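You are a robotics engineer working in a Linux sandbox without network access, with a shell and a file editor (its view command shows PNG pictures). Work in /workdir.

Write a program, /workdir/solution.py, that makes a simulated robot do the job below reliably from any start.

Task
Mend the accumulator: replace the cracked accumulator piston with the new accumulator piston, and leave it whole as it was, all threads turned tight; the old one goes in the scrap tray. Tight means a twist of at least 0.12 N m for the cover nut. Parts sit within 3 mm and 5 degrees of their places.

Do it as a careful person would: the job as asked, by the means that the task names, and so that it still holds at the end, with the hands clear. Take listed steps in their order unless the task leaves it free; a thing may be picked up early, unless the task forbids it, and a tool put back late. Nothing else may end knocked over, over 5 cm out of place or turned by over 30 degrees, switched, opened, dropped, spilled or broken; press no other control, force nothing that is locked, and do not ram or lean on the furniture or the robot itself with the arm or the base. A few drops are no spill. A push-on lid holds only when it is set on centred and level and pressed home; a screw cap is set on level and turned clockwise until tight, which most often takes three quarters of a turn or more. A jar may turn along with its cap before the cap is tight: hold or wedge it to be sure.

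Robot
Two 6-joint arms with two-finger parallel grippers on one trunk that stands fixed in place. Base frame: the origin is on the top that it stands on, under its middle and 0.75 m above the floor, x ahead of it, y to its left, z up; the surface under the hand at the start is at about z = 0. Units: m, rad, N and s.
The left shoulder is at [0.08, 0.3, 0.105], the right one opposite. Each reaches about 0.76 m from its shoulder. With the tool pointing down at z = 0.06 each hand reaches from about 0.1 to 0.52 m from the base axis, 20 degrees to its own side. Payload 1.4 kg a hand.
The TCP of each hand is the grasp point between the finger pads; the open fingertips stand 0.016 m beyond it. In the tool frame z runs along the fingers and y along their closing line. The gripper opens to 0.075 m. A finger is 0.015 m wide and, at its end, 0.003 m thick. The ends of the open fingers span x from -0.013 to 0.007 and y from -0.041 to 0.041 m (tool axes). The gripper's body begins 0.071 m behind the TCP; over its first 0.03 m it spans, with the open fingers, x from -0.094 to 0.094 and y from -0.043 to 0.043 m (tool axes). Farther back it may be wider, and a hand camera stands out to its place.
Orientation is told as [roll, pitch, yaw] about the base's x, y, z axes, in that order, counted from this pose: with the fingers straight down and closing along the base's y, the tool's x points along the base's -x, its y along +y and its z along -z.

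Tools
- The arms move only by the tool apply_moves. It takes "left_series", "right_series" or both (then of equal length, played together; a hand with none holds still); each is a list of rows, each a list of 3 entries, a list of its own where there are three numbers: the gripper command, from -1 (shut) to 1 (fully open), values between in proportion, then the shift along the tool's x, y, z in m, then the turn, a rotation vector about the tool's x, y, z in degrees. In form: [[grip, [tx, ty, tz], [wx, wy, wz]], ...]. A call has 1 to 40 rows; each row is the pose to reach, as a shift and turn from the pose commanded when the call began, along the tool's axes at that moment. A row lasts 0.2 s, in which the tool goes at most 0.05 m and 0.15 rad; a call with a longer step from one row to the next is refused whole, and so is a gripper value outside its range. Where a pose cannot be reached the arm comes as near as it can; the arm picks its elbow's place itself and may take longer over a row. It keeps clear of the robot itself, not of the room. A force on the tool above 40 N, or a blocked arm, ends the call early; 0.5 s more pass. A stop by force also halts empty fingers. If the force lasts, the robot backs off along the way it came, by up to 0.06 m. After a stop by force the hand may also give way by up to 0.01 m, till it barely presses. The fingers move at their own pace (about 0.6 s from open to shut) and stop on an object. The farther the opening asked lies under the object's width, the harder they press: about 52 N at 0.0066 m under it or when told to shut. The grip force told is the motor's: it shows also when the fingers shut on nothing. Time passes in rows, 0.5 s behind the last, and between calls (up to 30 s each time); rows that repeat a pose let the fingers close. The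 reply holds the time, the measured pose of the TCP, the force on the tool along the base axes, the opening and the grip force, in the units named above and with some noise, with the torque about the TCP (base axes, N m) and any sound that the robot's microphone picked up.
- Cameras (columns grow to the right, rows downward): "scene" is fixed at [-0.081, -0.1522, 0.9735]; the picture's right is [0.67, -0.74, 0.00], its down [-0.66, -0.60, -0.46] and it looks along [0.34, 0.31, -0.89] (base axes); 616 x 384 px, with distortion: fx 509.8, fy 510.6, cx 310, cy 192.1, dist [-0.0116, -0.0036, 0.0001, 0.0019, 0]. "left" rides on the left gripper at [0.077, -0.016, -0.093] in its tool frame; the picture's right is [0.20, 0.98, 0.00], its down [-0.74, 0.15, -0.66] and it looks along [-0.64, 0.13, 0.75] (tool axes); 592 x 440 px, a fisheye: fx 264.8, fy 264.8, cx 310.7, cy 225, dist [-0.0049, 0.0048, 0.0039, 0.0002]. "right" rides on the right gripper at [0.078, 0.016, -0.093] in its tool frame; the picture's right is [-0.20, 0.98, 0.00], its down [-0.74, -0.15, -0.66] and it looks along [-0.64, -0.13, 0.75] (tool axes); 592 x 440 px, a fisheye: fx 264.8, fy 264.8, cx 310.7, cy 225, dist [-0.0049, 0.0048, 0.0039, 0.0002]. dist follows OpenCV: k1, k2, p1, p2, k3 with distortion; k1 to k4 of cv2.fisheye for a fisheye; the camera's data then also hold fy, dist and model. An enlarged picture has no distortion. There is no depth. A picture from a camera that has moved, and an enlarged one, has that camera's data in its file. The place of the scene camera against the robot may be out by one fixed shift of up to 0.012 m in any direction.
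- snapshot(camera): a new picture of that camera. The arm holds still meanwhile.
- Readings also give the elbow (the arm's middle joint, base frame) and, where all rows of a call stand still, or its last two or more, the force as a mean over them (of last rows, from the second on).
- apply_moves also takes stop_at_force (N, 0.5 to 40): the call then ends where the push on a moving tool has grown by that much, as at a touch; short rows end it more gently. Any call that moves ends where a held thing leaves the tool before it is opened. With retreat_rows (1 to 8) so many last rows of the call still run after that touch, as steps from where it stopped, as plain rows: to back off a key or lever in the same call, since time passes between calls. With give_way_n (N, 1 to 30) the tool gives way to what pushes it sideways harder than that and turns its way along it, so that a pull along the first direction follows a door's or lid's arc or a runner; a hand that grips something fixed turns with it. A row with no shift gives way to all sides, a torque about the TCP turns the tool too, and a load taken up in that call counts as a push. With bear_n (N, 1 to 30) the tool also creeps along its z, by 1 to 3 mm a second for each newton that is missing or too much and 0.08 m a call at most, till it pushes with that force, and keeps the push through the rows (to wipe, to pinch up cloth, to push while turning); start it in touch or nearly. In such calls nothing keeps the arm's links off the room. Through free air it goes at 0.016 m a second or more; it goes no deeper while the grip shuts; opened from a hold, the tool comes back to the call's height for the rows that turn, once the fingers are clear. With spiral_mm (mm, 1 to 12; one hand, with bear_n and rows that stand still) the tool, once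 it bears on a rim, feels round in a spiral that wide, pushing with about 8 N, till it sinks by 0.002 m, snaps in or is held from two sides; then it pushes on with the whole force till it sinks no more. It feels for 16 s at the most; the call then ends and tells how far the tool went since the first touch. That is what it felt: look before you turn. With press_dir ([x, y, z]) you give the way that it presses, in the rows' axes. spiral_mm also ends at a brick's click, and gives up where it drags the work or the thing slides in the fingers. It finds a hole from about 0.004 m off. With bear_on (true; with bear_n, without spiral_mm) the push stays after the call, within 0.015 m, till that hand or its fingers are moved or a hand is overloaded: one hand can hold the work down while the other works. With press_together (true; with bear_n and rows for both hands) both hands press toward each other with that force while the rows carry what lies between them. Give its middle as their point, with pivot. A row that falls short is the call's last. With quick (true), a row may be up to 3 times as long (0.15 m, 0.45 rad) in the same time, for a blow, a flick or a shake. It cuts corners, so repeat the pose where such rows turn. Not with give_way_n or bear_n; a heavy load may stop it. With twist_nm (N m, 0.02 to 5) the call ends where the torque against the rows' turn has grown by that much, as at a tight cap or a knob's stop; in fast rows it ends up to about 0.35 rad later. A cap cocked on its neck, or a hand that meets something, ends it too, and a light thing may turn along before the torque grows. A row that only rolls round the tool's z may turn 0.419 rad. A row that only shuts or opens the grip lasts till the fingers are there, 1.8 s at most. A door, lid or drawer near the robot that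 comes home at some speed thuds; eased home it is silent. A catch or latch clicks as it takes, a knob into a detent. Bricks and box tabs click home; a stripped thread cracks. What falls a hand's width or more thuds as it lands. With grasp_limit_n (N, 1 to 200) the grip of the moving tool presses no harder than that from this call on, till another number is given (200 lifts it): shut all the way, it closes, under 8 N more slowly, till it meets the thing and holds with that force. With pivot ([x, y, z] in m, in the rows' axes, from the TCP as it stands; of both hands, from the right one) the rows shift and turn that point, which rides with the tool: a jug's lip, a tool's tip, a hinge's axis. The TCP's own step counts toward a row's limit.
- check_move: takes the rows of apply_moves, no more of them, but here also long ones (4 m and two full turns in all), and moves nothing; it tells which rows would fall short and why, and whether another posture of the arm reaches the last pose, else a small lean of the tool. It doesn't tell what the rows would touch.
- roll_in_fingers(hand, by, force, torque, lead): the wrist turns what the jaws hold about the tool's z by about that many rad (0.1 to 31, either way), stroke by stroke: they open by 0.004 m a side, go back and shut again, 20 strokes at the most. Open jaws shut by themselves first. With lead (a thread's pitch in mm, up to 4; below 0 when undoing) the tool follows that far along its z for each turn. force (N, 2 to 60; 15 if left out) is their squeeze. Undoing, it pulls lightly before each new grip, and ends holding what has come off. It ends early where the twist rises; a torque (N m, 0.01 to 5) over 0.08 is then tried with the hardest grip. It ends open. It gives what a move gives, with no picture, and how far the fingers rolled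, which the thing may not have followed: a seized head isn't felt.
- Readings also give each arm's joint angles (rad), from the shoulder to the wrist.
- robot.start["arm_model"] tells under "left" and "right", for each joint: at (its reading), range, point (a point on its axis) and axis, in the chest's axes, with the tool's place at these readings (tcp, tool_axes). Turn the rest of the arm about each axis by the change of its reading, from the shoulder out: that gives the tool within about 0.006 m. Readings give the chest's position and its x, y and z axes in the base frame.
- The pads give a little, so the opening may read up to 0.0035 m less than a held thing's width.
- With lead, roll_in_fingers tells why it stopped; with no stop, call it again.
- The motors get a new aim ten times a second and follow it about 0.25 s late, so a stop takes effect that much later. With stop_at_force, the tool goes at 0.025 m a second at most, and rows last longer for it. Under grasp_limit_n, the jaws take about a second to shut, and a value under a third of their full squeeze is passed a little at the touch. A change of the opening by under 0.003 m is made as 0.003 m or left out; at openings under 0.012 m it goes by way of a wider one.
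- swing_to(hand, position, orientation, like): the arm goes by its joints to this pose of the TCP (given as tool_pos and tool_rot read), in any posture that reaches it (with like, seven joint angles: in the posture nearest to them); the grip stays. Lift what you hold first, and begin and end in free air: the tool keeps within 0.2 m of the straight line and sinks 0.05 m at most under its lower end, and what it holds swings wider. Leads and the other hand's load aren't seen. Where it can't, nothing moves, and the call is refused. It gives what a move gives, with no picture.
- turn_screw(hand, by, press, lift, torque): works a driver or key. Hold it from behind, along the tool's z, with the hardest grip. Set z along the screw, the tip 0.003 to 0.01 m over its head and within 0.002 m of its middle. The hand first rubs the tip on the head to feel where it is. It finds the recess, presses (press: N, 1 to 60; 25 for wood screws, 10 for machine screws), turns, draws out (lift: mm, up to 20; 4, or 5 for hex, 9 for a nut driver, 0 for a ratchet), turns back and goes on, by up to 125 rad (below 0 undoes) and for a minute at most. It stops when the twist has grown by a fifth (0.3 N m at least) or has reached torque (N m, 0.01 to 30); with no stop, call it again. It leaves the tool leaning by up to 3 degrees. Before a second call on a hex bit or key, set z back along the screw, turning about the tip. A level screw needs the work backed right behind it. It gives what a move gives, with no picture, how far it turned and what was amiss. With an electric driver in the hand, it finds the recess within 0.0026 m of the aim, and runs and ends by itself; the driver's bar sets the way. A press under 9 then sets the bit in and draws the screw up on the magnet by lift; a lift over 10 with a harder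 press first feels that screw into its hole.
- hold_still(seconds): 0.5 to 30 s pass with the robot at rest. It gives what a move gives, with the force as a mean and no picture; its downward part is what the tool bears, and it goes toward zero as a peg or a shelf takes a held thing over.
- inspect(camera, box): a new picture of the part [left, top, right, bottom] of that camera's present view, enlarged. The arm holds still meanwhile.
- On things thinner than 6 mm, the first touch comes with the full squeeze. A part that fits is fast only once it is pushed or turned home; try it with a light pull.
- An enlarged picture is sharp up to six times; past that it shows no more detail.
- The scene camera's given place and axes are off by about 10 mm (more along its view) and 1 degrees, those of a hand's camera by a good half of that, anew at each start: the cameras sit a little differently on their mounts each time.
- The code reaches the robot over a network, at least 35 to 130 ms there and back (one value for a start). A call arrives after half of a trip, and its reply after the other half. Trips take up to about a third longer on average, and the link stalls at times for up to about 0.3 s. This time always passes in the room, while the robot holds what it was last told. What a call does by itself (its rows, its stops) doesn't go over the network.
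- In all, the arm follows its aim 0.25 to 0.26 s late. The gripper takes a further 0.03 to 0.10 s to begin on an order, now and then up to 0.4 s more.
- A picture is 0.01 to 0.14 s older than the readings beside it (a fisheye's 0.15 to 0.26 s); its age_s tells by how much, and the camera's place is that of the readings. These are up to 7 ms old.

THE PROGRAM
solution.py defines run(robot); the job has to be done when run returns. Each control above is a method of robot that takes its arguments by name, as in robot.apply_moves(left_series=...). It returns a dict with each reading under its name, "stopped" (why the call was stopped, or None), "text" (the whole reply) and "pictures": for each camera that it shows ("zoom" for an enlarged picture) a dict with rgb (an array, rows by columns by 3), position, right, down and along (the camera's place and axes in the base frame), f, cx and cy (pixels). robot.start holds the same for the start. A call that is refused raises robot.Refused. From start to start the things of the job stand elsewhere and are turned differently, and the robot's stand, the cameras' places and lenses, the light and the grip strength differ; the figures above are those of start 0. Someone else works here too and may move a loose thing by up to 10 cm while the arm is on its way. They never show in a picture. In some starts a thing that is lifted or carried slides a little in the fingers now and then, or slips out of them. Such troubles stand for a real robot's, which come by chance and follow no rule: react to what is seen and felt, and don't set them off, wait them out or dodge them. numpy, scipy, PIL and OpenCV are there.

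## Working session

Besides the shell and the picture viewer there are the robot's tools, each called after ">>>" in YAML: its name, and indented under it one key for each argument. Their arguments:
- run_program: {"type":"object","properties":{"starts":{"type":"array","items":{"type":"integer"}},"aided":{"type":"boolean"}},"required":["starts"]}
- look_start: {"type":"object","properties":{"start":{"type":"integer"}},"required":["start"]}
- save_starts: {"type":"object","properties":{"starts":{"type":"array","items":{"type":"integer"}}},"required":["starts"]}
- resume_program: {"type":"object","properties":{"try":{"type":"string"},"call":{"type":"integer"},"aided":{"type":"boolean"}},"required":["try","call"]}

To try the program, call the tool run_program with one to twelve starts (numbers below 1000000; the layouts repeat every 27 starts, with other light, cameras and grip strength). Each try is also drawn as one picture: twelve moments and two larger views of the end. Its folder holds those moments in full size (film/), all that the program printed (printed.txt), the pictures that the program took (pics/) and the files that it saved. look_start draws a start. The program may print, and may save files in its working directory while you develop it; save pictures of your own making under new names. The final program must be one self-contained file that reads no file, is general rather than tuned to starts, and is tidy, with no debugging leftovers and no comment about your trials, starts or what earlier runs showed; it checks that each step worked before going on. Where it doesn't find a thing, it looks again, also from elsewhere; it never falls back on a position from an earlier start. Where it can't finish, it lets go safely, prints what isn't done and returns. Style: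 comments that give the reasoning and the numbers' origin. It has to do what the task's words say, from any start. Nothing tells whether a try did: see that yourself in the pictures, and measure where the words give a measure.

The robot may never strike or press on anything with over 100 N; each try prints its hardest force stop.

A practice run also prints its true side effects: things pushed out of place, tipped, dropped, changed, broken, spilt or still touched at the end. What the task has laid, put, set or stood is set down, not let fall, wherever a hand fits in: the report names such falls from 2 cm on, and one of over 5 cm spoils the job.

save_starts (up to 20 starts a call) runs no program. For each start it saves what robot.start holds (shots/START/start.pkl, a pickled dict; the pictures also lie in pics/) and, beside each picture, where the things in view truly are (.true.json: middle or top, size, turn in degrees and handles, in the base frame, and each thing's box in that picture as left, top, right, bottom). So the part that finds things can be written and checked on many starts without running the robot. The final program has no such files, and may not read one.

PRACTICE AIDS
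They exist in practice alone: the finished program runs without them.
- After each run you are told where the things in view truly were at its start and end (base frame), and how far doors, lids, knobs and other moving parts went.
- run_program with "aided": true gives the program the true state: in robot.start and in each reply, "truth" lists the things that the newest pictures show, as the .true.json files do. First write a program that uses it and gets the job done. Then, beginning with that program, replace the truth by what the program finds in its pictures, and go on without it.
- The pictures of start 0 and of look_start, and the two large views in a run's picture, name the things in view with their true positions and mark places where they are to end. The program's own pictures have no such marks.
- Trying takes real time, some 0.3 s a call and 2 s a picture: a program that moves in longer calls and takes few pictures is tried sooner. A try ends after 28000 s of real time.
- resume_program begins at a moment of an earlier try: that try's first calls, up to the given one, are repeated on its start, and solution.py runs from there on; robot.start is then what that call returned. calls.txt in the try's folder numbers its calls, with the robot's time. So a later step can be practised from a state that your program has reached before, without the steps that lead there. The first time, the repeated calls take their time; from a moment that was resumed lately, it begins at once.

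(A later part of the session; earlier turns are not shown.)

View /workdir/v/scenes0.png

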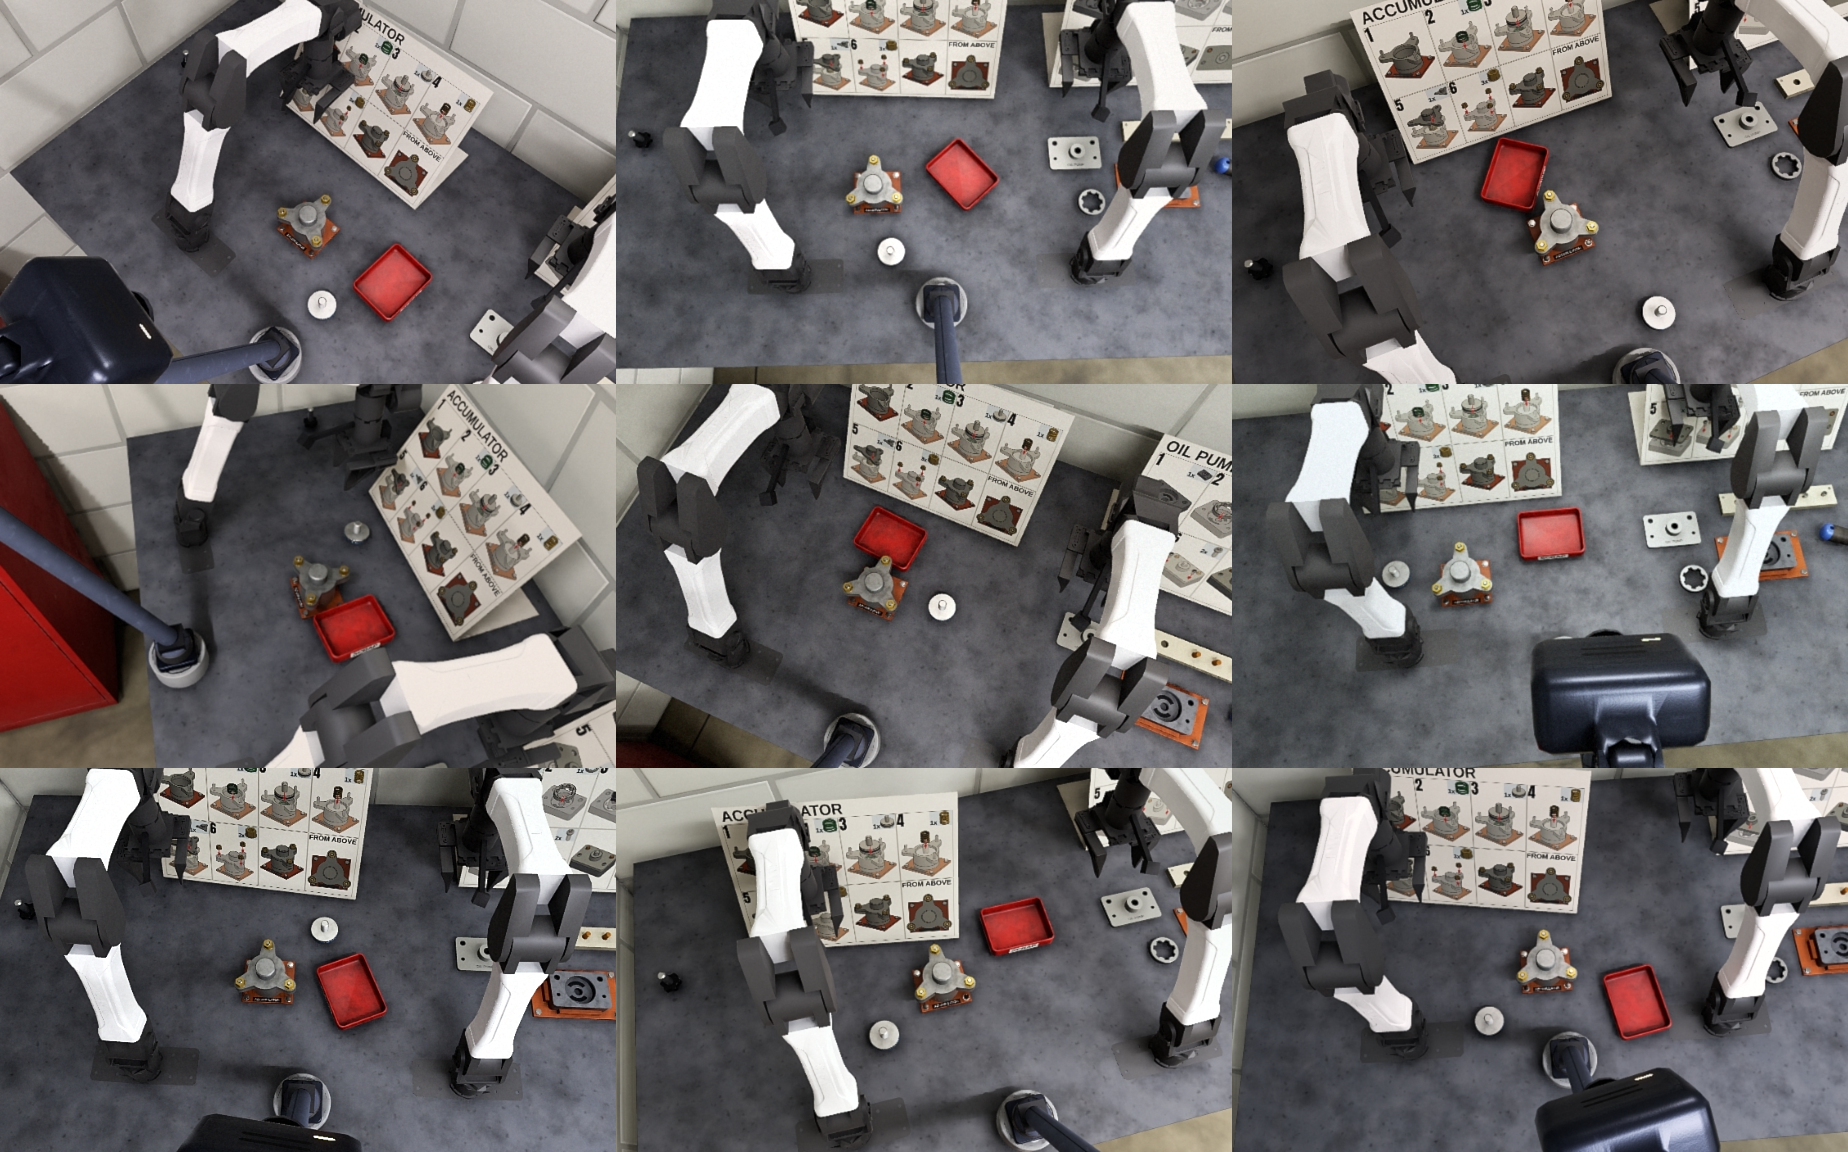

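View /workdir/v/scenes1.png

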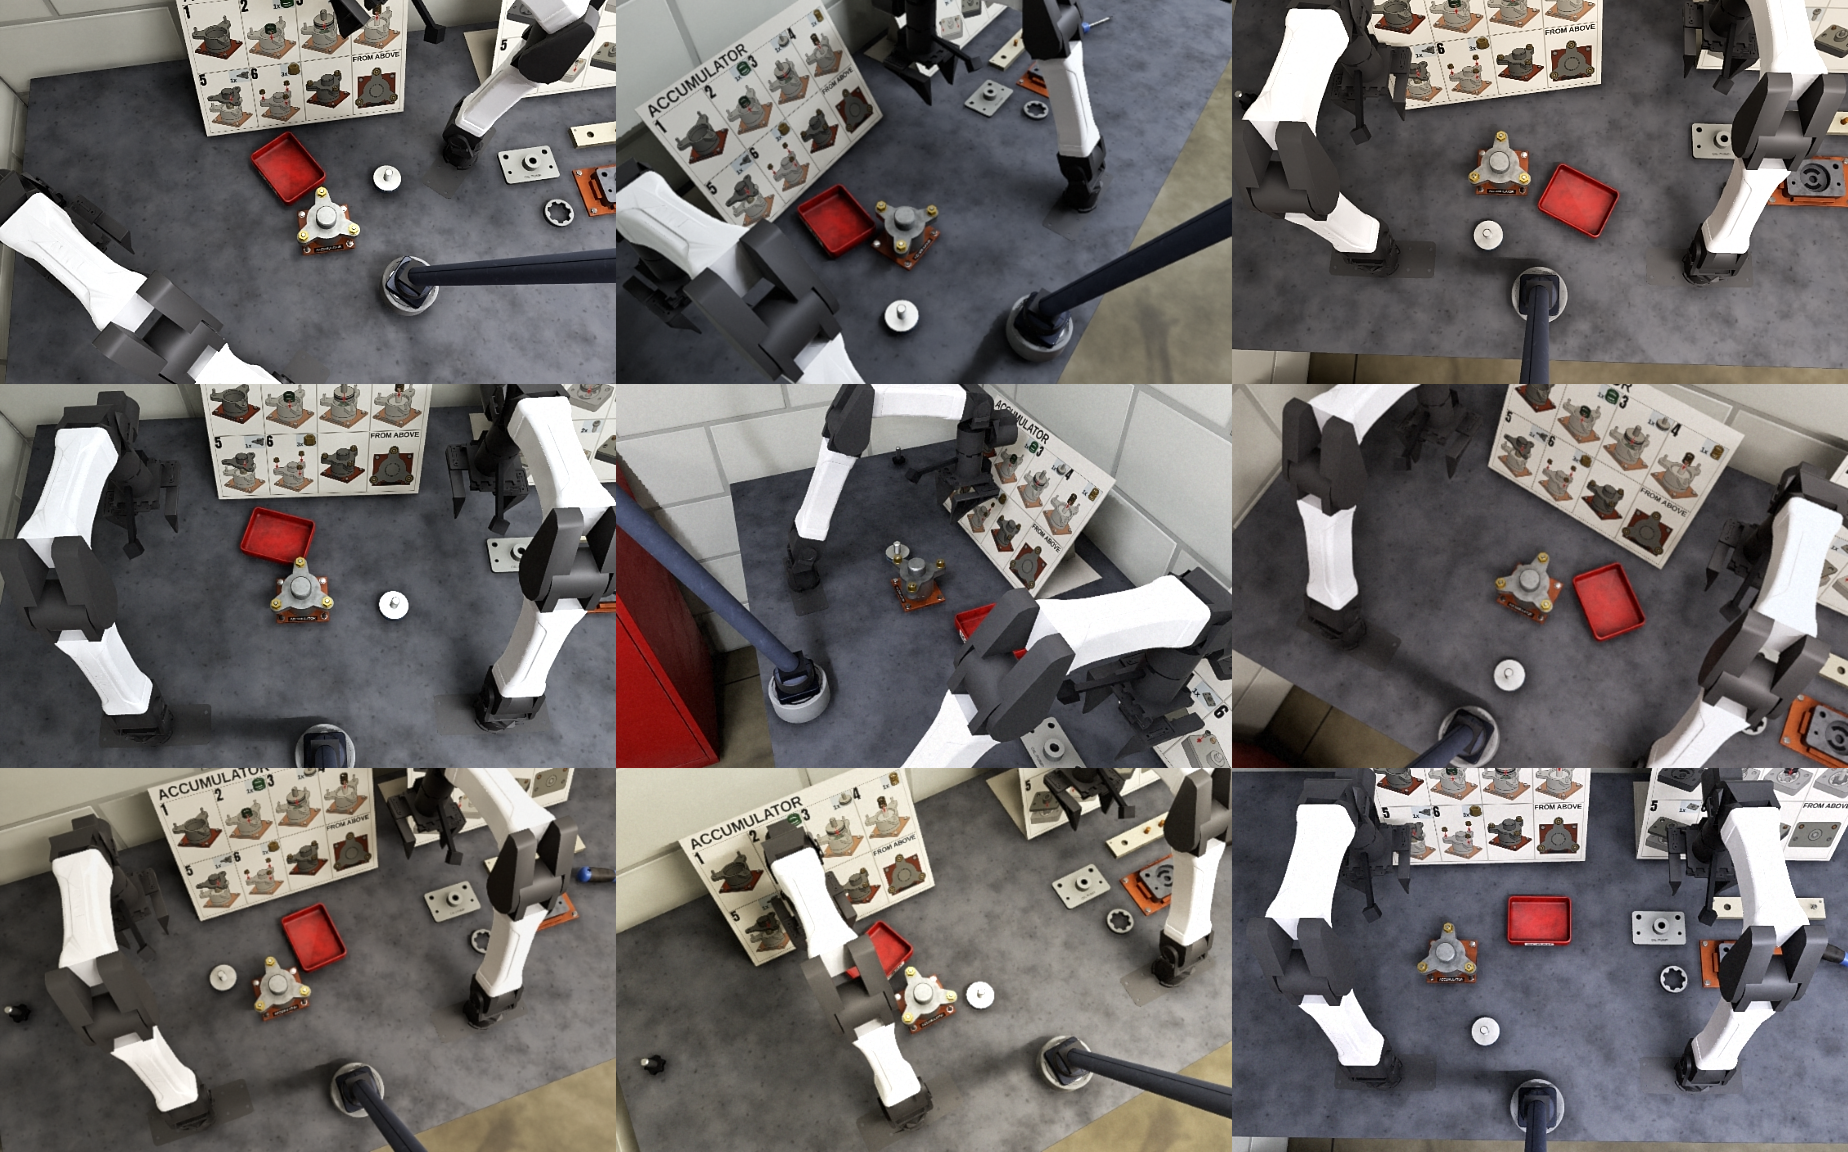

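View /workdir/v/scenes2.png

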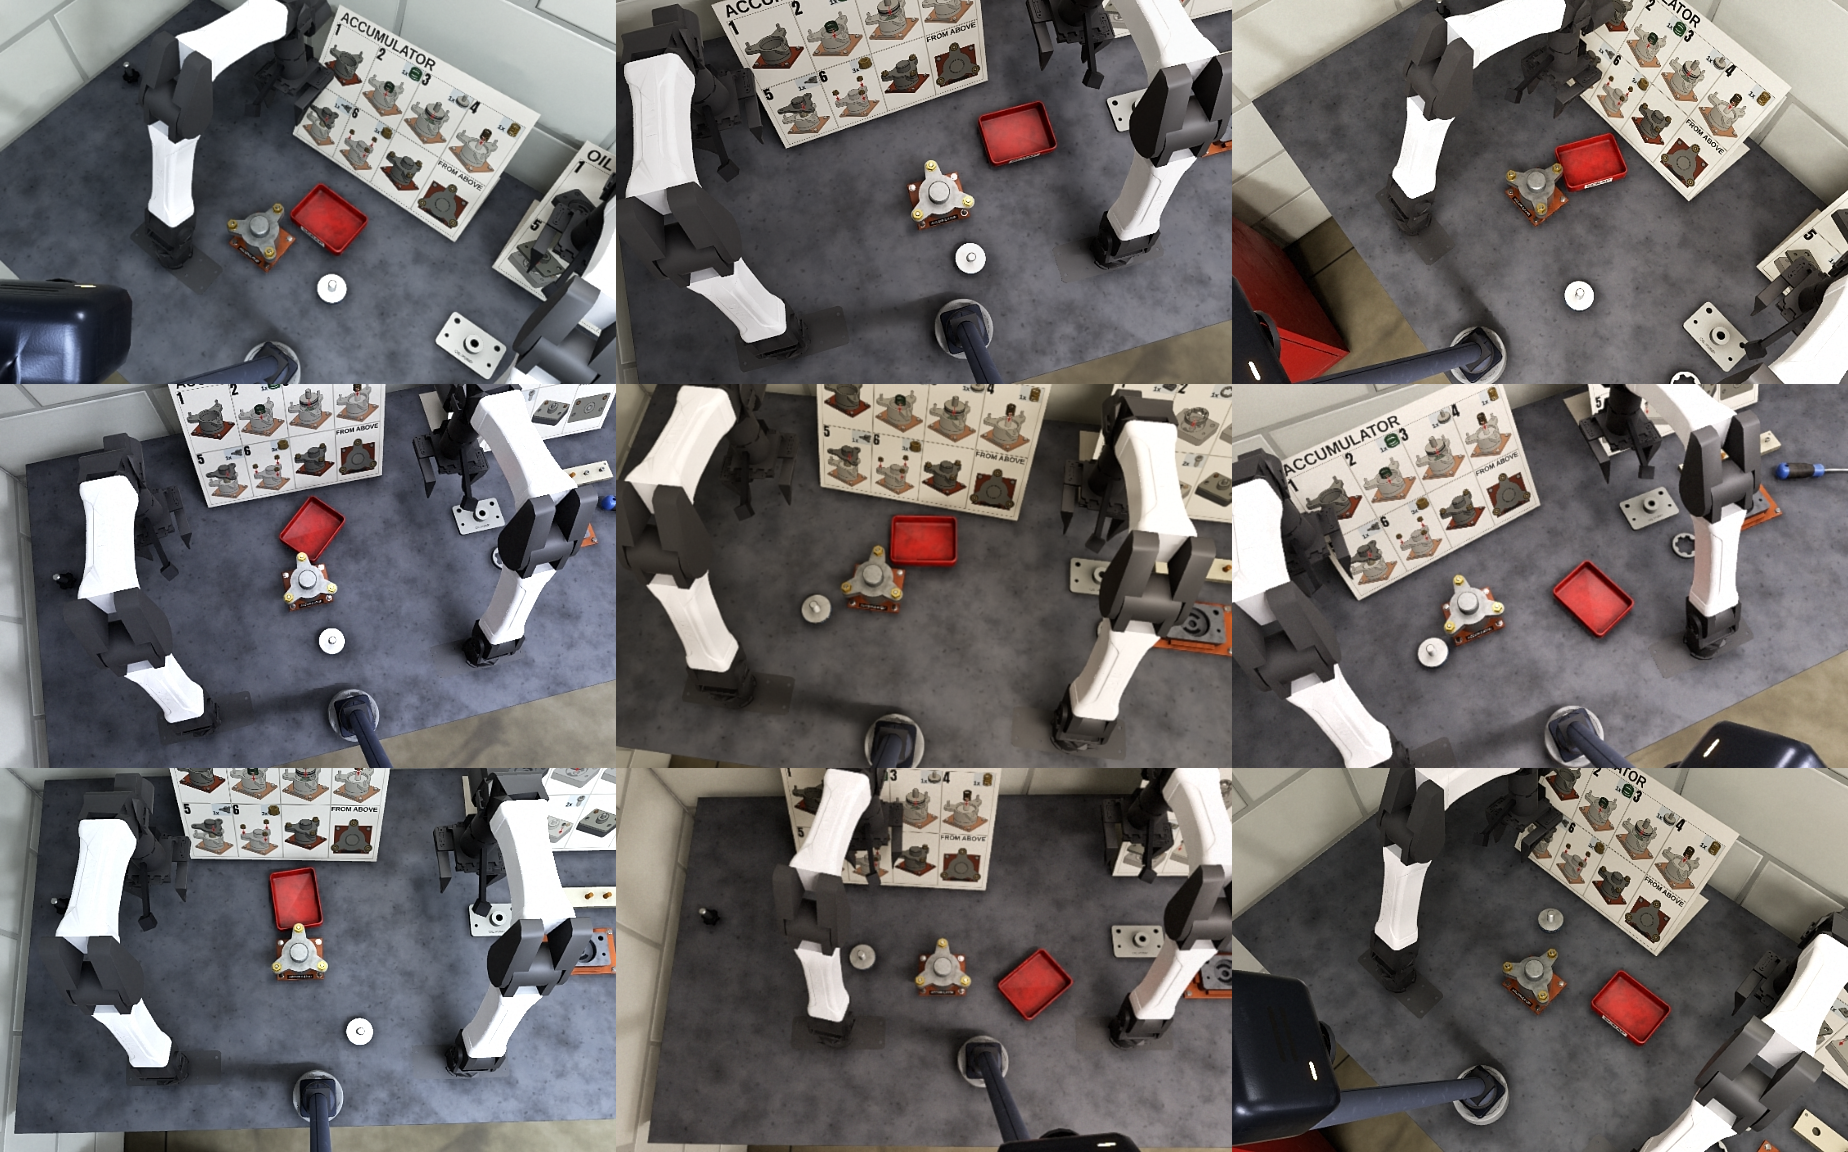

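```bash
cd /workdir; cat > solution.py <<'E'
import numpy as np
from PIL import Image
def run(robot):
    print(dir(robot))
    def z(name, box):
        r = robot.inspect(camera="scene", box=box)
        p = r["pictures"]["zoom"]
        print(name, {k:(v.shape if k=='rgb' else v) for k,v in p.items()})
        Image.fromarray(p["rgb"]).save(name+".png")
        return r
    r=z("leaf_a",[115,0,255,90])
    print(r["text"])
    print(r.get("truth"))
    z("leaf_b",[240,0,380,90])
    z("leaf_c",[145,75,285,165])
    z("leaf_d",[260,40,400,130])
    z("acc",[280,185,400,270])
    z("pis",[390,285,470,340])
E
```

```text
(no output)
```

>>> run_program:
  starts: [2]
  aided: true

```text
start 2: the program ran to its end; ended at 1 s after 6 calls; force stops 0; side effects: none; picture: runs/003_start2/film.png
truly, at the start (base frame, m): new accumulator piston middle [0.09, -0.07, 0.022], turned -17.0 degrees; accumulator cover middle [0.298, 0.03, 0.067], turned -90.0 degrees; cover nut middle [0.338, 0.03, 0.065], turned -90.0 degrees; cover nut middle [0.258, 0.076, 0.065], turned -90.0 degrees; cover nut middle [0.259, -0.016, 0.065], turned -90.0 degrees; scrap tray top [0.42, 0.066, 0.004], turned -36.0 degrees; pump cover middle [0.36, -0.4, 0.012], turned -90.0 degrees; outer rotor middle [0.25, -0.425, 0.006], turned -90.0 degrees; scrap tray middle [0.42, 0.066, 0.014], turned -36.0 degrees; inner rotor middle [0.415, 0.55, 0.028], turned -92.0 degrees; pump body middle [0.285, -0.57, 0.018], turned -90.0 degrees; pump dowel middle [0.405, -0.605, 0.017], turned -90.0 degrees; leaflet middle [0.614, 0.03, 0.133], turned -90.0 degrees; leaflet middle [0.614, -0.57, 0.133], turned -90.0 degrees; pump dowel middle [0.405, -0.645, 0.017], turned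 -90.0 degrees; pump screw middle [0.405, -0.685, 0.014], turned -90.0 degrees
truly, at the end (base frame, m): new accumulator piston middle [0.09, -0.07, 0.022], turned -17.0 degrees; accumulator cover middle [0.298, 0.03, 0.067], turned -90.0 degrees; cover nut middle [0.338, 0.03, 0.065], turned -90.0 degrees; cover nut middle [0.258, 0.076, 0.065], turned -90.0 degrees; cover nut middle [0.259, -0.016, 0.065], turned -90.0 degrees; scrap tray top [0.42, 0.066, 0.004], turned -36.0 degrees; pump cover middle [0.36, -0.4, 0.012], turned -90.0 degrees; outer rotor middle [0.25, -0.425, 0.006], turned -90.0 degrees; scrap tray middle [0.42, 0.066, 0.014], turned -36.0 degrees; inner rotor middle [0.415, 0.55, 0.028], turned -92.0 degrees; pump body middle [0.285, -0.57, 0.018], turned -90.0 degrees; pump dowel middle [0.405, -0.605, 0.017], turned -90.0 degrees; leaflet middle [0.614, 0.03, 0.133], turned -90.0 degrees; leaflet middle [0.614, -0.57, 0.133], turned -90.0 degrees; pump dowel middle [0.405, -0.645, 0.017], turned -90.0 degrees; pump screw middle [0.405, -0.685, 0.014], turned -90.0 degrees
 0.056, 0.012], 'yaw': -90.0, 'tilt': 0, 'foot_top_z': [0.0, 0.012]}, {'name': 'scrap tray', 'centre': [0.42, 0.066, 0.014], 'size': [0.13, 0.1, 0.028], 'yaw': -36.0, 'tilt': 0, 'foot_top_z': [0.0, 0.028]}, {'name': 'inner rotor', 'centre': [0.415, 0.55, 0.028], 'size': [0.039, 0.035, 0.056], 'yaw': -92.0, 'tilt': 0, 'foot_top_z': [0.0, 0.056]}, {'name': 'pump body', 'centre': [0.285, -0.57, 0.018], 'size': [0.11, 0.072, 0.024], 'yaw': -90.0, 'tilt': 0, 'foot_top_z': [0.006, 0.03]}, {'name': 'pump dowel', 'centre': [0.405, -0.605, 0.017], 'size': [0.01, 0.01, 0.026], 'yaw': -90.0, 'tilt': 0, 'foot_top_z': [0.004, 0.03]}, {'name': 'leaflet', 'centre': [0.614, 0.03, 0.133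], 'size': [0.42, 0.193, 0.265], 'yaw': -90.0, 'tilt': 0, 'foot_top_z': [0.0, 0.265]}, {'name': 'leaflet', 'centre': [0.614, -0.57, 0.133], 'size': [0.42, 0.193, 0.265], 'yaw': -90.0, 'tilt': 0, 'foot_top_z': [0.0, 0.265]}, {'name': 'pump dowel', 'centre': [0.405, -0.645, 0.017], 'size': [0.01, 0.01, 0.026], 'yaw': -90.0, 'tilt': 0, 'foot_top_z': [0.004, 0.03]}, {'name': 'pump screw', 'centre': [0.405, -0.685, 0.014], 'size': [0.011, 0.011, 0.02], 'yaw': -90.0, 'tilt': 0, 'foot_top_z': [0.004, 0.024]}]
leaf_b {'position': array([0.0146, 0.1674, 0.8964]), 'right': array([-0.3795, -0.9252,  0.    ]), 'down': array([-0.8476,  0.3477, -0.4007]), 'along': array([ 0.3707, -0.1521, -0.9162]), 'f': 2141.3, 'cx': 308.6, 'cy': 819.1, 'age_s': 0.028, 'rgb': (385, 616, 3)}
leaf_c {'position': array([0.0146, 0.1674, 0.8964]), 'right': array([-0.3795, -0.9252,  0.    ]), 'down': array([-0.8476,  0.3477, -0.4007]), 'along': array([ 0.3707, -0.1521, -0.9162]), 'f': 2143.2, 'cx': 714.4, 'cy': 500.2, 'age_s': 0.05, 'rgb': (385, 616, 3)}
leaf_d {'position': array([0.0146, 0.1674, 0.8964]), 'right': array([-0.3795, -0.9252,  0.    ]), 'down': array([-0.8476,  0.3477, -0.4007]), 'along': array([ 0.3707, -0.1521, -0.9162]), 'f': 2149.1, 'cx': 222.8, 'cy': 650.1, 'age_s': 0.029, 'rgb': (385, 616, 3)}
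acc {'position': array([0.0146, 0.1674, 0.8964]), 'right': array([-0.3795, -0.9252,  0.    ]), 'down': array([-0.8476,  0.3477, -0.4007]), 'along': array([ 0.3707, -0.1521, -0.9162]), 'f': 2277.6, 'cx': 172.2, 'cy': 32.2, 'age_s': 0.038, 'rgb': (385, 616, 3)}
pis {'position': array([0.0146, 0.1674, 0.8964]), 'right': array([-0.3795, -0.9252,  0.    ]), 'down': array([-0.8476,  0.3477, -0.4007]), 'along': array([ 0.3707, -0.1521, -0.9162]), 'f': 3514.6, 'cx': -530.8, 'cy': -648.7, 'age_s': 0.048, 'rgb': (385, 616, 3)}
```

```bash
cd /workdir; ls -R runs/003_start2; head -c 2500 runs/003_start2/printed.txt; cat runs/003_start2/calls.txt; python3 -c "
from PIL import Image
im=Image.new('RGB',(616*2,385*3))
for i,n in enumerate(['leaf_a','leaf_b','leaf_c','leaf_d','acc','pis']):
    im.paste(Image.open(f'runs/003_start2/{n}.png'),((i%2)*616,(i//2)*385))
im=im.resize((1848,1732),Image.LANCZOS)
im.save('v/a.png')
"
```

```text
runs/003_start2:
acc.png
calls.txt
film
film.png
leaf_a.png
leaf_b.png
leaf_c.png
leaf_d.png
pics
pis.png
printed.txt
solution.py

runs/003_start2/film:
00_0s.png
01_0s.png
02_0s.png
03_0s.png
04_0s.png
05_0s.png
06_1s.png
07_1s.png
08_1s.png
09_1s.png
10_1s.png
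11_1s.png

runs/003_start2/pics:
000_left.json
000_left.png
000_right.json
000_right.png
000_scene.json
000_scene.png
001_zoom.json
001_zoom.png
002_zoom.json
002_zoom.png
003_zoom.json
003_zoom.png
004_zoom.json
004_zoom.png
005_zoom.json
005_zoom.png
006_zoom.json
006_zoom.png
['Refused', '__class__', '__delattr__', '__dict__', '__dir__', '__doc__', '__eq__', '__firstlineno__', '__format__', '__ge__', '__getattr__', '__getattribute__', '__getstate__', '__gt__', '__hash__', '__init__', '__init_subclass__', '__le__', '__lt__', '__module__', '__ne__', '__new__', '__reduce__', '__reduce_ex__', '__repr__', '__setattr__', '__sizeof__', '__static_attributes__', '__str__', '__subclasshook__', '__weakref__', '_answer', '_n', 'start']
leaf_a {'position': array([0.0146, 0.1674, 0.8964]), 'right': array([-0.3795, -0.9252,  0.    ]), 'down': array([-0.8476,  0.3477, -0.4007]), 'along': array([ 0.3707, -0.1521, -0.9162]), 'f': 2131.6, 'cx': 841.1, 'cy': 817.5, 'age_s': 0.029, 'rgb': (385, 616, 3)}
4.24 times; it has an f, cx and cy of its own
[{'name': 'new accumulator piston', 'centre': [0.09, -0.07, 0.022], 'size': [0.055, 0.055, 0.044], 'yaw': -17.0, 'tilt': 0, 'foot_top_z': [0.0, 0.044]}, {'name': 'accumulator cover', 'centre': [0.298, 0.03, 0.067], 'size': [0.116, 0.104, 0.03], 'yaw': -90.0, 'tilt': 0, 'foot_top_z': [0.052, 0.082]}, {'name': 'cover nut', 'centre': [0.338, 0.03, 0.065], 'size': [0.019, 0.019, 0.011], 'yaw': -90.0, 'tilt': 0, 'foot_top_z': [0.059, 0.07]}, {'name': 'cover nut', 'centre': [0.258, 0.076, 0.065], 'size': [0.019, 0.019, 0.011], 'yaw': -90.0, 'tilt': 0, 'foot_top_z': [0.059, 0.07]}, {'name': 'cover nut', 'centre': [0.259, -0.016, 0.065], 'size': [0.019, 0.019, 0.011], 'yaw': -90.0, 'tilt': 0, 'foot_top_z': [0.059, 0.07]}, {'name': 'scrap tray', 'top':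 [0.42, 0.066, 0.004], 'size': [0.12, 0.09], 'yaw': -36.0}, {'name': 'pump cover', 'centre': [0.36, -0.4, 0.012], 'size': [0.11, 0.072, 0.024], 'yaw': -90.0, 'tilt': 0, 'foot_top_z': [0.0, 0.024]}, {'name': 'outer rotor', 'centre': [0.25, -0.425, 0.006], 'size': [0.056, 0.056, 0.012], 'yaw': -90.0, 'tilt': 0, 'foot_top_z': [0.0, 0.012]}, {'name': 'scrap tray', 'centre': [0.42, 0.066, 0.014], 'size': [0.13, 0.1, 0.028], 'yaw': -36.0, 'tilt': 0, 'foot_top_z': [0.0, 0.028]}, {'name': 'inner rotor', 'centre': [0.415, 0.55, 0.028], 'size': [0.039, 0.035, 0.056], 'yaw': -92.0, 'tilt': 0, 'foot_top_z': [0.0, 0.056]}, {'name': 'pump body', 'centre': [0.285, -0.57, 0.018], 'size': [0.11, 0.072, 0.024], 'yaw': -90.0, 'tilt': 0, 'foot_top_z': [0.006, 0.03]}, {'name': 'pump dowel', 'centre': [0.405, -0.605, 0.017], 'size': [0.01, 0.01, 0.026], 'yaw': -90.0, 'tilt': 0, 'foot_top_z': [0.004, 0.03]}, {'name': 'leaflet', 'centre': [0.614, 0.03, 0.133], 'size': [0.42, 0.193, 0.265],1 0.1 s inspect
2 0.3 s inspect
3 0.5 s inspect
4 0.6 s inspect
5 0.8 s inspect
6 1.1 s inspect
```

View /workdir/v/a.png

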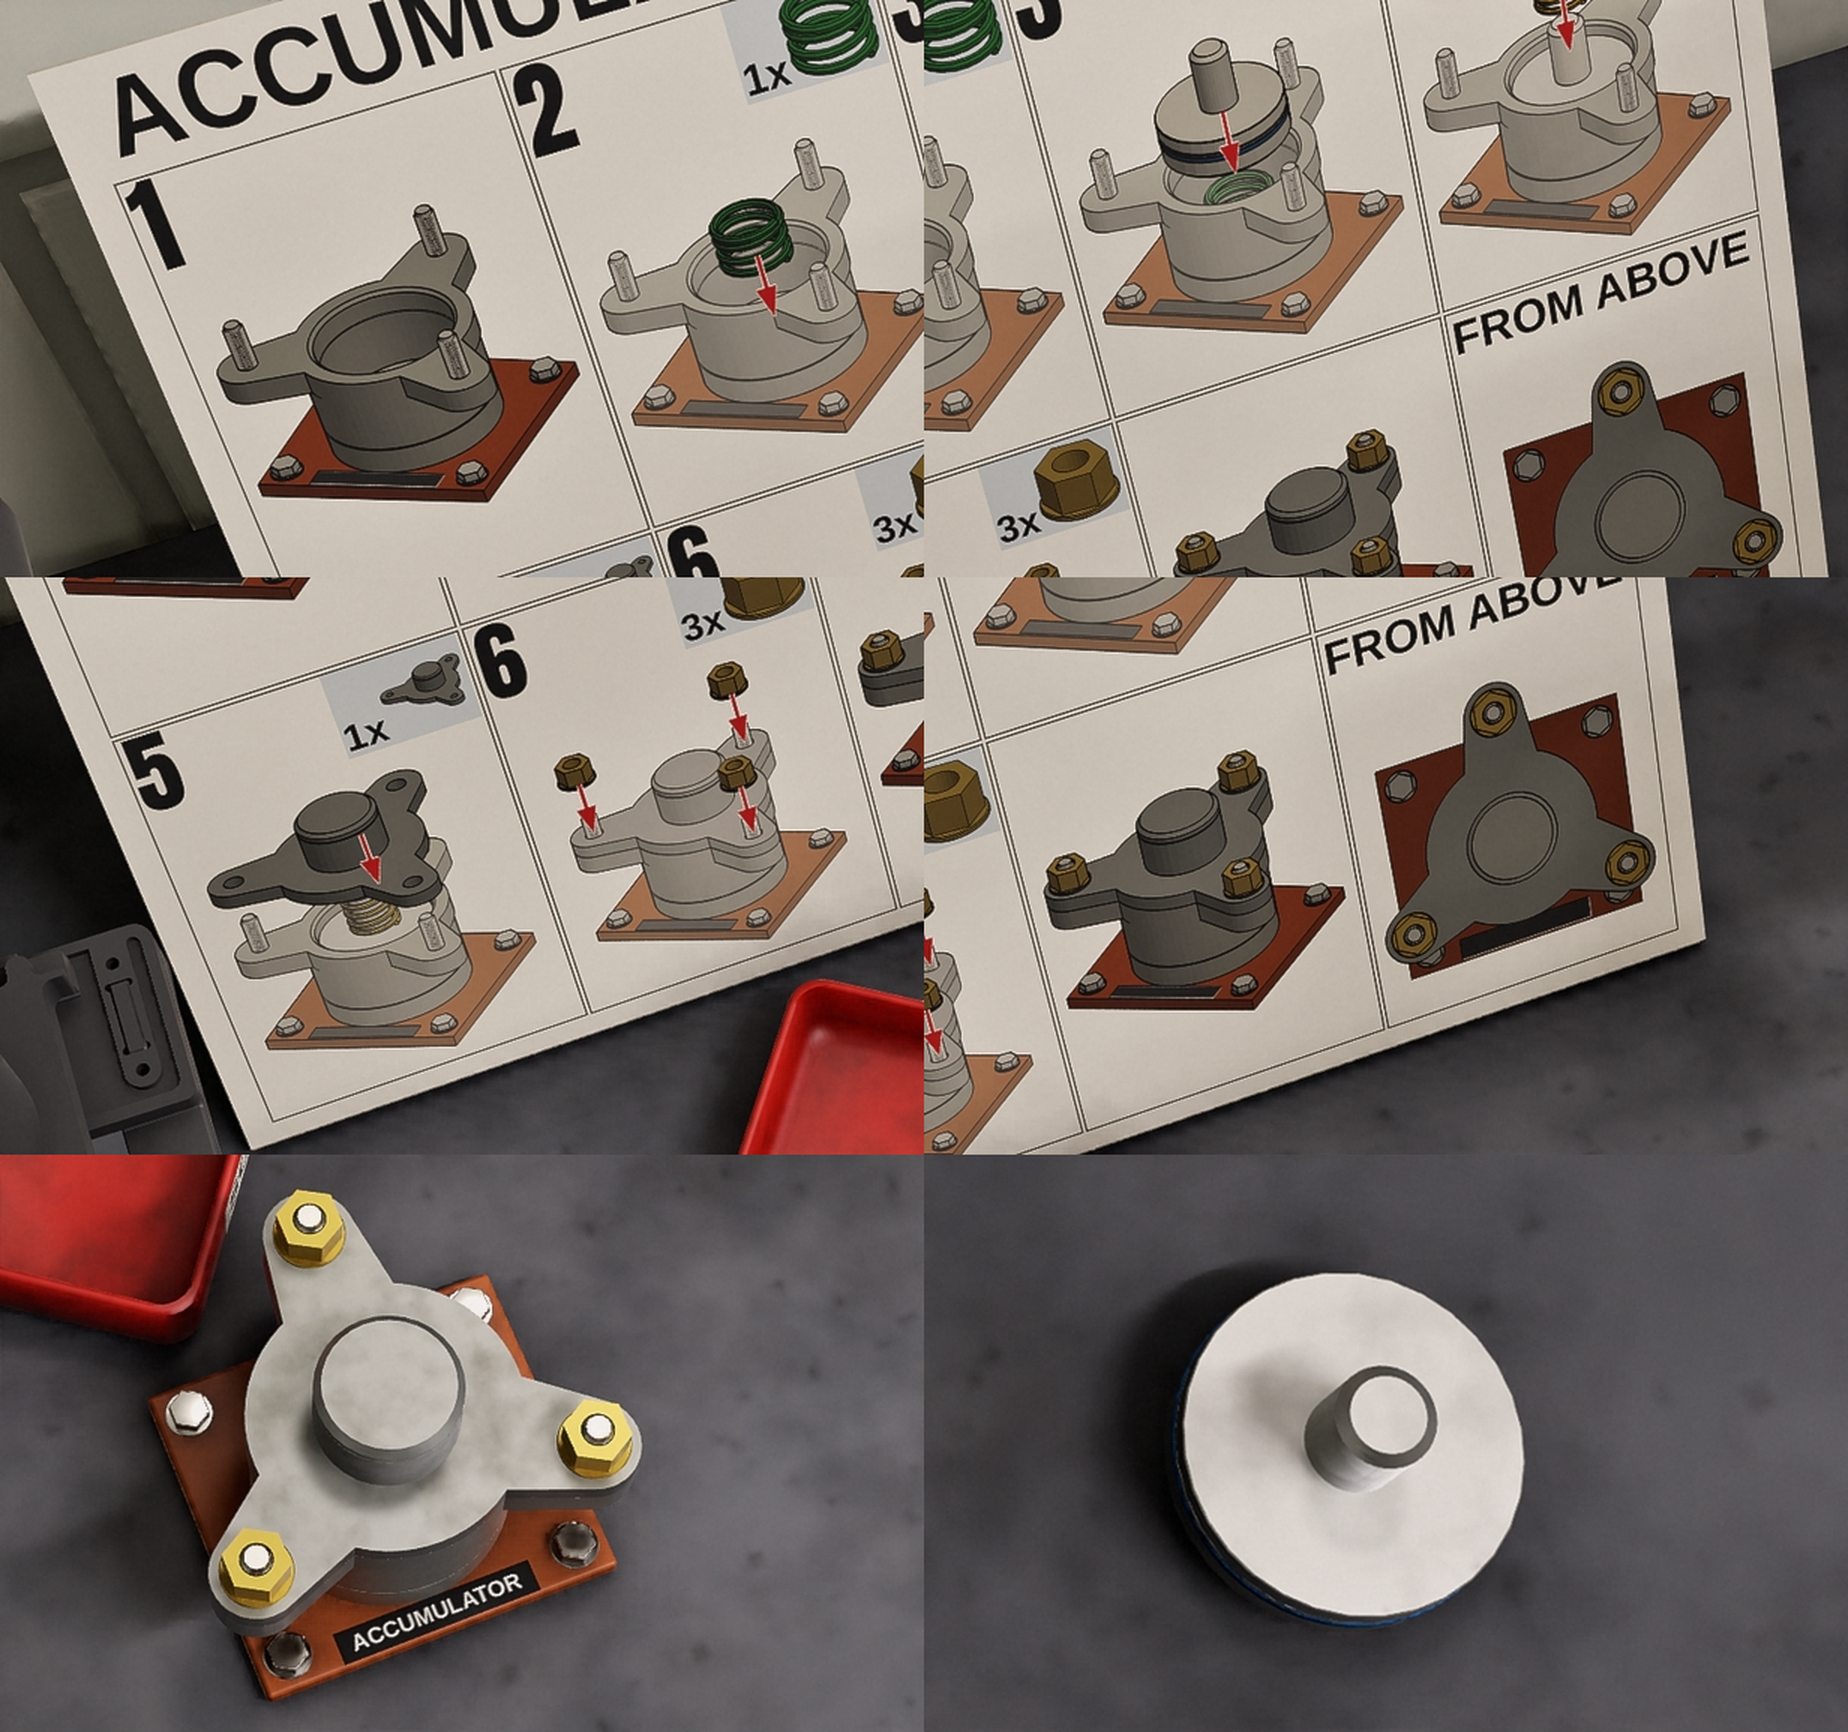

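```bash
cd /workdir; cat > kin.py <<'E'
import numpy as np, pickle
from scipy.spatial.transform import Rotation as Rot
from scipy.optimize import least_squares
d=pickle.load(open('shots/0/start.pkl','rb'))
def fk(m,q,chest=np.array([0,0,0.105])):
    R=np.eye(3); t=np.zeros(3); pts=[]
    for i in range(7):
        a=np.array(m['axis'][i]); p=np.array(m['point'][i])
        pts.append(R@p+t+chest)
        if not a.any(): continue
        Ri=Rot.from_rotvec(a/np.linalg.norm(a)*(q[i]-m['at'][i])).as_matrix()
        t=t+R@(p-Ri@p); R=R@Ri
    return R@np.array(m['tcp'])+t+chest, R@np.array(m['tool_axes']).T, pts
R0=np.diag([-1.,1,-1])
def ik(m,p,R,q0=None):
    idx=[0,1,3,4,5,6]
    rg=np.array(m['range'])[idx]
    def f(x):
        q=np.zeros(7); q[idx]=x
        P,Q,_=fk(m,q)
        return np.r_[P-p,0.2*Rot.from_matrix(Q@R.T).as_rotvec()]
    x0=np.array(m['at'])[idx] if q0 is None else q0[idx]
    r=least_squares(f,np.clip(x0,rg[:,0]+1e-3,rg[:,1]-1e-3),bounds=(rg[:,0],rg[:,1]))
    q=np.zeros(7); q[idx]=r.x
    return q,np.linalg.norm(r.fun)
if __name__=='__main__':
    m=d['arm_model']['left']
    print('r   ',*['%6.2f'%z for z in (0.02,0.06,0.1,0.14,0.17,0.2,0.25)])
    for r in np.arange(0.08,0.62,0.03):
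        o=[]
        for z in (0.02,0.06,0.1,0.14,0.17,0.2,0.25):
            q,e=ik(m,np.array([0.06+r,0.3,z]),R0)
            o.append('%5.2f%s'%(q[4],' ' if e<1e-4 else '*'))
        q,e=ik(m,np.array([0.06+r,0.3,0.07]),R0)
        print('%.2f'%r,*o,q.round(2))
E
python3 kin.py; python3 -c "
import pickle
for s in (0,5,9,25):
    d=pickle.load(open(f'shots/{s}/start.pkl','rb')); print(d['chest position'],d['left_tool_rot'],d['right_tool_rot'],d['arm_model']['left']['point'][:2], d['left_joint angles'],d['right_joint angles'])
    for c in ('left','right'): p=d['pictures'][c]; print(p['f'],p['cx'],p['cy'],p['dist'],p['rgb'].shape,p['model'])
"
```

```text
r      0.02   0.06   0.10   0.14   0.17   0.20   0.25
0.08  1.05   1.24   1.40   1.54*  1.54*  1.54*  1.54* [ 0.   -0.59  0.    2.46  1.28  1.57  0.  ]
0.11  0.97   1.16   1.33   1.48   1.54*  1.54*  1.54* [ 0.   -0.46  0.    2.39  1.2   1.57  0.  ]
0.14  0.92   1.11   1.28   1.43   1.54*  1.54*  1.54* [ 0.   -0.32  0.    2.31  1.15  1.57  0.  ]
0.17  0.89   1.07   1.24   1.40   1.52   1.54*  1.54* [ 0.   -0.2   0.    2.23  1.12  1.57  0.  ]
0.20  0.88   1.06   1.22   1.38   1.50   1.54*  1.54* [ 0.   -0.08  0.    2.12  1.1   1.57  0.  ]
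0.23  0.89   1.06   1.22   1.38   1.49   1.54*  1.54* [0.   0.03 0.   2.01 1.1  1.57 0.  ]
0.26  0.91   1.07   1.22   1.38   1.50   1.54*  1.54* [0.   0.14 0.   1.89 1.11 1.57 0.  ]
0.29  0.94   1.09   1.25   1.40   1.53   1.54*  1.54* [0.   0.26 0.   1.76 1.13 1.57 0.  ]
0.32  0.98   1.13   1.28   1.44   1.54*  1.54*  1.54* [0.   0.37 0.   1.61 1.17 1.57 0.  ]
0.35  1.04   1.18   1.33   1.50   1.54*  1.54*  1.54* [0.   0.49 0.   1.44 1.22 1.57 0.  ]
0.38  1.11   1.25   1.41   1.54*  1.54*  1.54*  1.54* [0.   0.61 0.   1.24 1.29 1.57 0.  ]
0.41  1.20   1.35   1.52   1.54*  1.54*  1.54*  1.54* [0.   0.76 0.   0.99 1.39 1.57 0.  ]
0.44  1.32   1.50   1.54*  1.54*  1.54*  1.54*  1.54* [0.   0.96 0.   0.65 1.54 1.57 0.  ]
0.47  1.54*  1.54*  1.54*  1.54*  1.54*  1.54*  1.54* [0.   1.03 0.   0.51 1.54 1.57 0.  ]
0.50  1.54*  1.54*  1.54*  1.54*  1.54*  1.54*  1.54* [0.   1.11 0.   0.37 1.54 1.57 0.  ]
0.53  1.48*  1.52*  1.54*  1.54*  1.54*  1.54*  1.54* [0.   1.18 0.   0.24 1.53 1.57 0.  ]
0.56  1.40*  1.44*  1.48*  1.50*  1.51*  1.52*  1.53* [0.   1.19 0.   0.24 1.45 1.57 0.  ]
0.59  1.32*  1.36*  1.39*  1.42*  1.43*  1.44*  1.44* [0.   1.2  0.   0.24 1.37 1.57 0.  ]
0.62  1.24*  1.28*  1.31*  1.33*  1.34*  1.35*  1.35* [0.   1.21 0.   0.24 1.28 1.57 0.  ]
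[-0.0002, -0.0001, 0.105] [-0.012, 0.01, 0.005] [0.009, 0.021, -0.005] [[0.06, 0.3, -0.0409], [0.08, 0.2998, 0.0]] [0.009, 0.44, 0.0, 1.328, 1.384, 1.559, 0.014] [0.009, 0.449, 0.0, 1.286, 1.426, 1.562, 0.014]
264.8 310.7 225.0 [-0.0049  0.0048  0.0039  0.0002] (440, 592, 3) fisheye
264.8 310.7 225.0 [-0.0049  0.0048  0.0039  0.0002] (440, 592, 3) fisheye
[0.0, -0.0002, 0.105] [-0.014, 0.01, 0.004] [0.012, 0.023, -0.005] [[0.06, 0.3, -0.0409], [0.08, 0.2998, 0.0]] [0.01, 0.075, 0.0, 1.747, 1.33, 1.557, 0.016] [0.009, 0.454, 0.0, 1.283, 1.428, 1.559, 0.014]
264.8 310.7 225.0 [-0.0049  0.0048  0.0039  0.0002] (440, 592, 3) fisheye
264.8 310.7 225.0 [-0.0049  0.0048  0.0039  0.0002] (440, 592, 3) fisheye
[-0.0, -0.0, 0.1051] [-0.009, 0.012, 0.007] [0.14, -0.484, -0.028] [[0.06, 0.3, -0.0409], [0.08, 0.2998, 0.0]] [0.007, 0.454, 0.0, 1.204, 1.496, 1.562, 0.016] [0.173, -0.169, 0.0, 1.299, 1.511, 1.525, 0.178]
264.8 310.7 225.0 [-0.0049  0.0048  0.0039  0.0002] (440, 592, 3) fisheye
264.8 310.7 225.0 [-0.0049  0.0048  0.0039  0.0002] (440, 592, 3) fisheye
[-0.0, 0.0001, 0.105] [-0.01, -0.002, -0.007] [0.012, 0.019, -0.005] [[0.06, 0.3, -0.0409], [0.0796, 0.2959, 0.0]] [0.206, 0.422, 0.0, 1.29, 1.424, 1.56, 0.201] [0.009, 0.454, 0.0, 1.281, 1.426, 1.559, 0.012]
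264.8 310.7 225.0 [-0.0049  0.0048  0.0039  0.0002] (440, 592, 3) fisheye
264.8 310.7 225.0 [-0.0049  0.0048  0.0039  0.0002] (440, 592, 3) fisheye
```

```bash
cd /workdir; mkdir -p dev; cat > dev/base.py <<'E'
import pickle, traceback
import numpy as np, cv2
from scipy.spatial.transform import Rotation as Rot
np.set_printoptions(precision=4, suppress=True, linewidth=160)
R0 = np.diag([-1., 1, -1])
LOG = []
class Rec:
    def __init__(s, r):
        s._r = r; s.start = r.start; s.Refused = r.Refused; LOG.append(("start", {}, s._strip(r.start)))
    def _strip(s, d):
        return {k: ({c: {a: b for a, b in p.items() if a != "rgb"} for c, p in v.items()} if k == "pictures" else v) for k, v in d.items()}
    def __getattr__(s, n):
        def f(**kw):
            try:
                r = getattr(s._r, n)(**kw)
            except s.Refused as e:
                LOG.append((n, kw, {"refused": str(e)})); raise
            LOG.append((n, kw, s._strip(r))); return r
        return f
def rot_of(rpy): return Rot.from_euler("xyz", rpy).as_matrix() @ R0
def down(yaw): return rot_of([0, 0, yaw])
class Arm:
    def __init__(s, robot, side):
        s.r, s.side, s.last, s.grip = robot, side, robot.start, 1.0
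        s.grip = s.last[side + "_grip_width"] / 0.0375 - 1
    def g(s, k): return np.array(s.last[s.side + "_" + k])
    @property
    def p(s): return s.g("tool_pos")
    @property
    def R(s): return rot_of(s.g("tool_rot"))
    def call(s, name, **kw):
        s.last = getattr(s.r, name)(**kw); return s.last
    def rows(s, rows, **kw):
        return s.call("apply_moves", **{s.side + "_series": [[float(g), [float(x) for x in t], [float(x) for x in w]] for g, t, w in rows]}, **kw)
    def rel(s, d, w=(0, 0, 0), step=0.03, hold=0, grip=None, **kw):
        if grip is not None: s.grip = grip
        d = s.R.T @ np.array(d, float); w = s.R.T @ np.array(w, float)
        n = int(max(1, np.ceil(np.linalg.norm(d) / step), np.ceil(np.linalg.norm(w) / 0.12)))
        return s.rows([(s.grip, d * min(1, i / n), np.degrees(w) * min(1, i / n)) for i in range(1, n + 1 + hold)], **kw)
    def go(s, p, R=None, **kw):
        w = np.zeros(3) if R is None else Rot.from_matrix(R @ s.R.T).as_rotvec()
        return s.rel(np.array(p) - s.p, w, **kw)
    def show(s, tag=""):
        print(len(LOG) - 1, tag, "t", s.last["time"], "p", s.p, "rot", np.degrees(s.g("tool_rot")).round(1), "F", s.g("contact_force"), "M", s.g("moment"), "w", s.g("grip_width"), s.g("grip_force"), "stop:", s.last["stopped"])
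def truth(r, name):
    return [t for t in r.get("truth") or [] if t["name"] == name and "centre" in t]
def run(robot):
    try:
        main(Rec(robot))
    except Exception:
        traceback.print_exc()
        print(traceback.format_exc())
    finally:
        pickle.dump(LOG, open("log.pkl", "wb"))
E
cat > dev/e1.py <<'E'
def main(robot):
    a = Arm(robot, "left")
    c = np.array([0.235, 0.13, 0])
    r = robot.check_move(left_series=[[1, [0, 0, -0.3], [0, 0, 0]]]); print(r["text"]); print(r.keys())
    yaw = np.arctan2(c[1] - 0.3, c[0] - 0.06)
    a.go([0.33, 0.28, 0.14], down(0)); a.show(); print(a.last["text"]); print(a.last.keys(), a.last["pictures"].keys())
    for i in range(3):
        a.go(c + [0, 0, 0.14], down(yaw)); a.show()
    print(robot.snapshot(camera="left")["text"])
    robot.snapshot(camera="scene")
    robot.inspect(camera="left", box=[180, 60, 440, 260])
    robot.inspect(camera="scene", box=[230, 130, 390, 260])
    a.rel([0, 0, 0], grip=-0.3, hold=3); a.show()
    robot.snapshot(camera="left")
    a.rel([0, 0, 0], grip=-1, hold=3); a.show()
    robot.snapshot(camera="left")
    for d in ([1, 0, 0], [0, 1, 0], [0, 0, -1]):
        for sg in (1, 1, 1, 1, 1, 1, -1, -1, -1, -1, -1, -1):
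            a.rel(np.array(d) * 0.001 * sg); a.show(str(np.array(d) * sg))
E
cat dev/base.py dev/e1.py > solution.py
```

```text
(no output)
```

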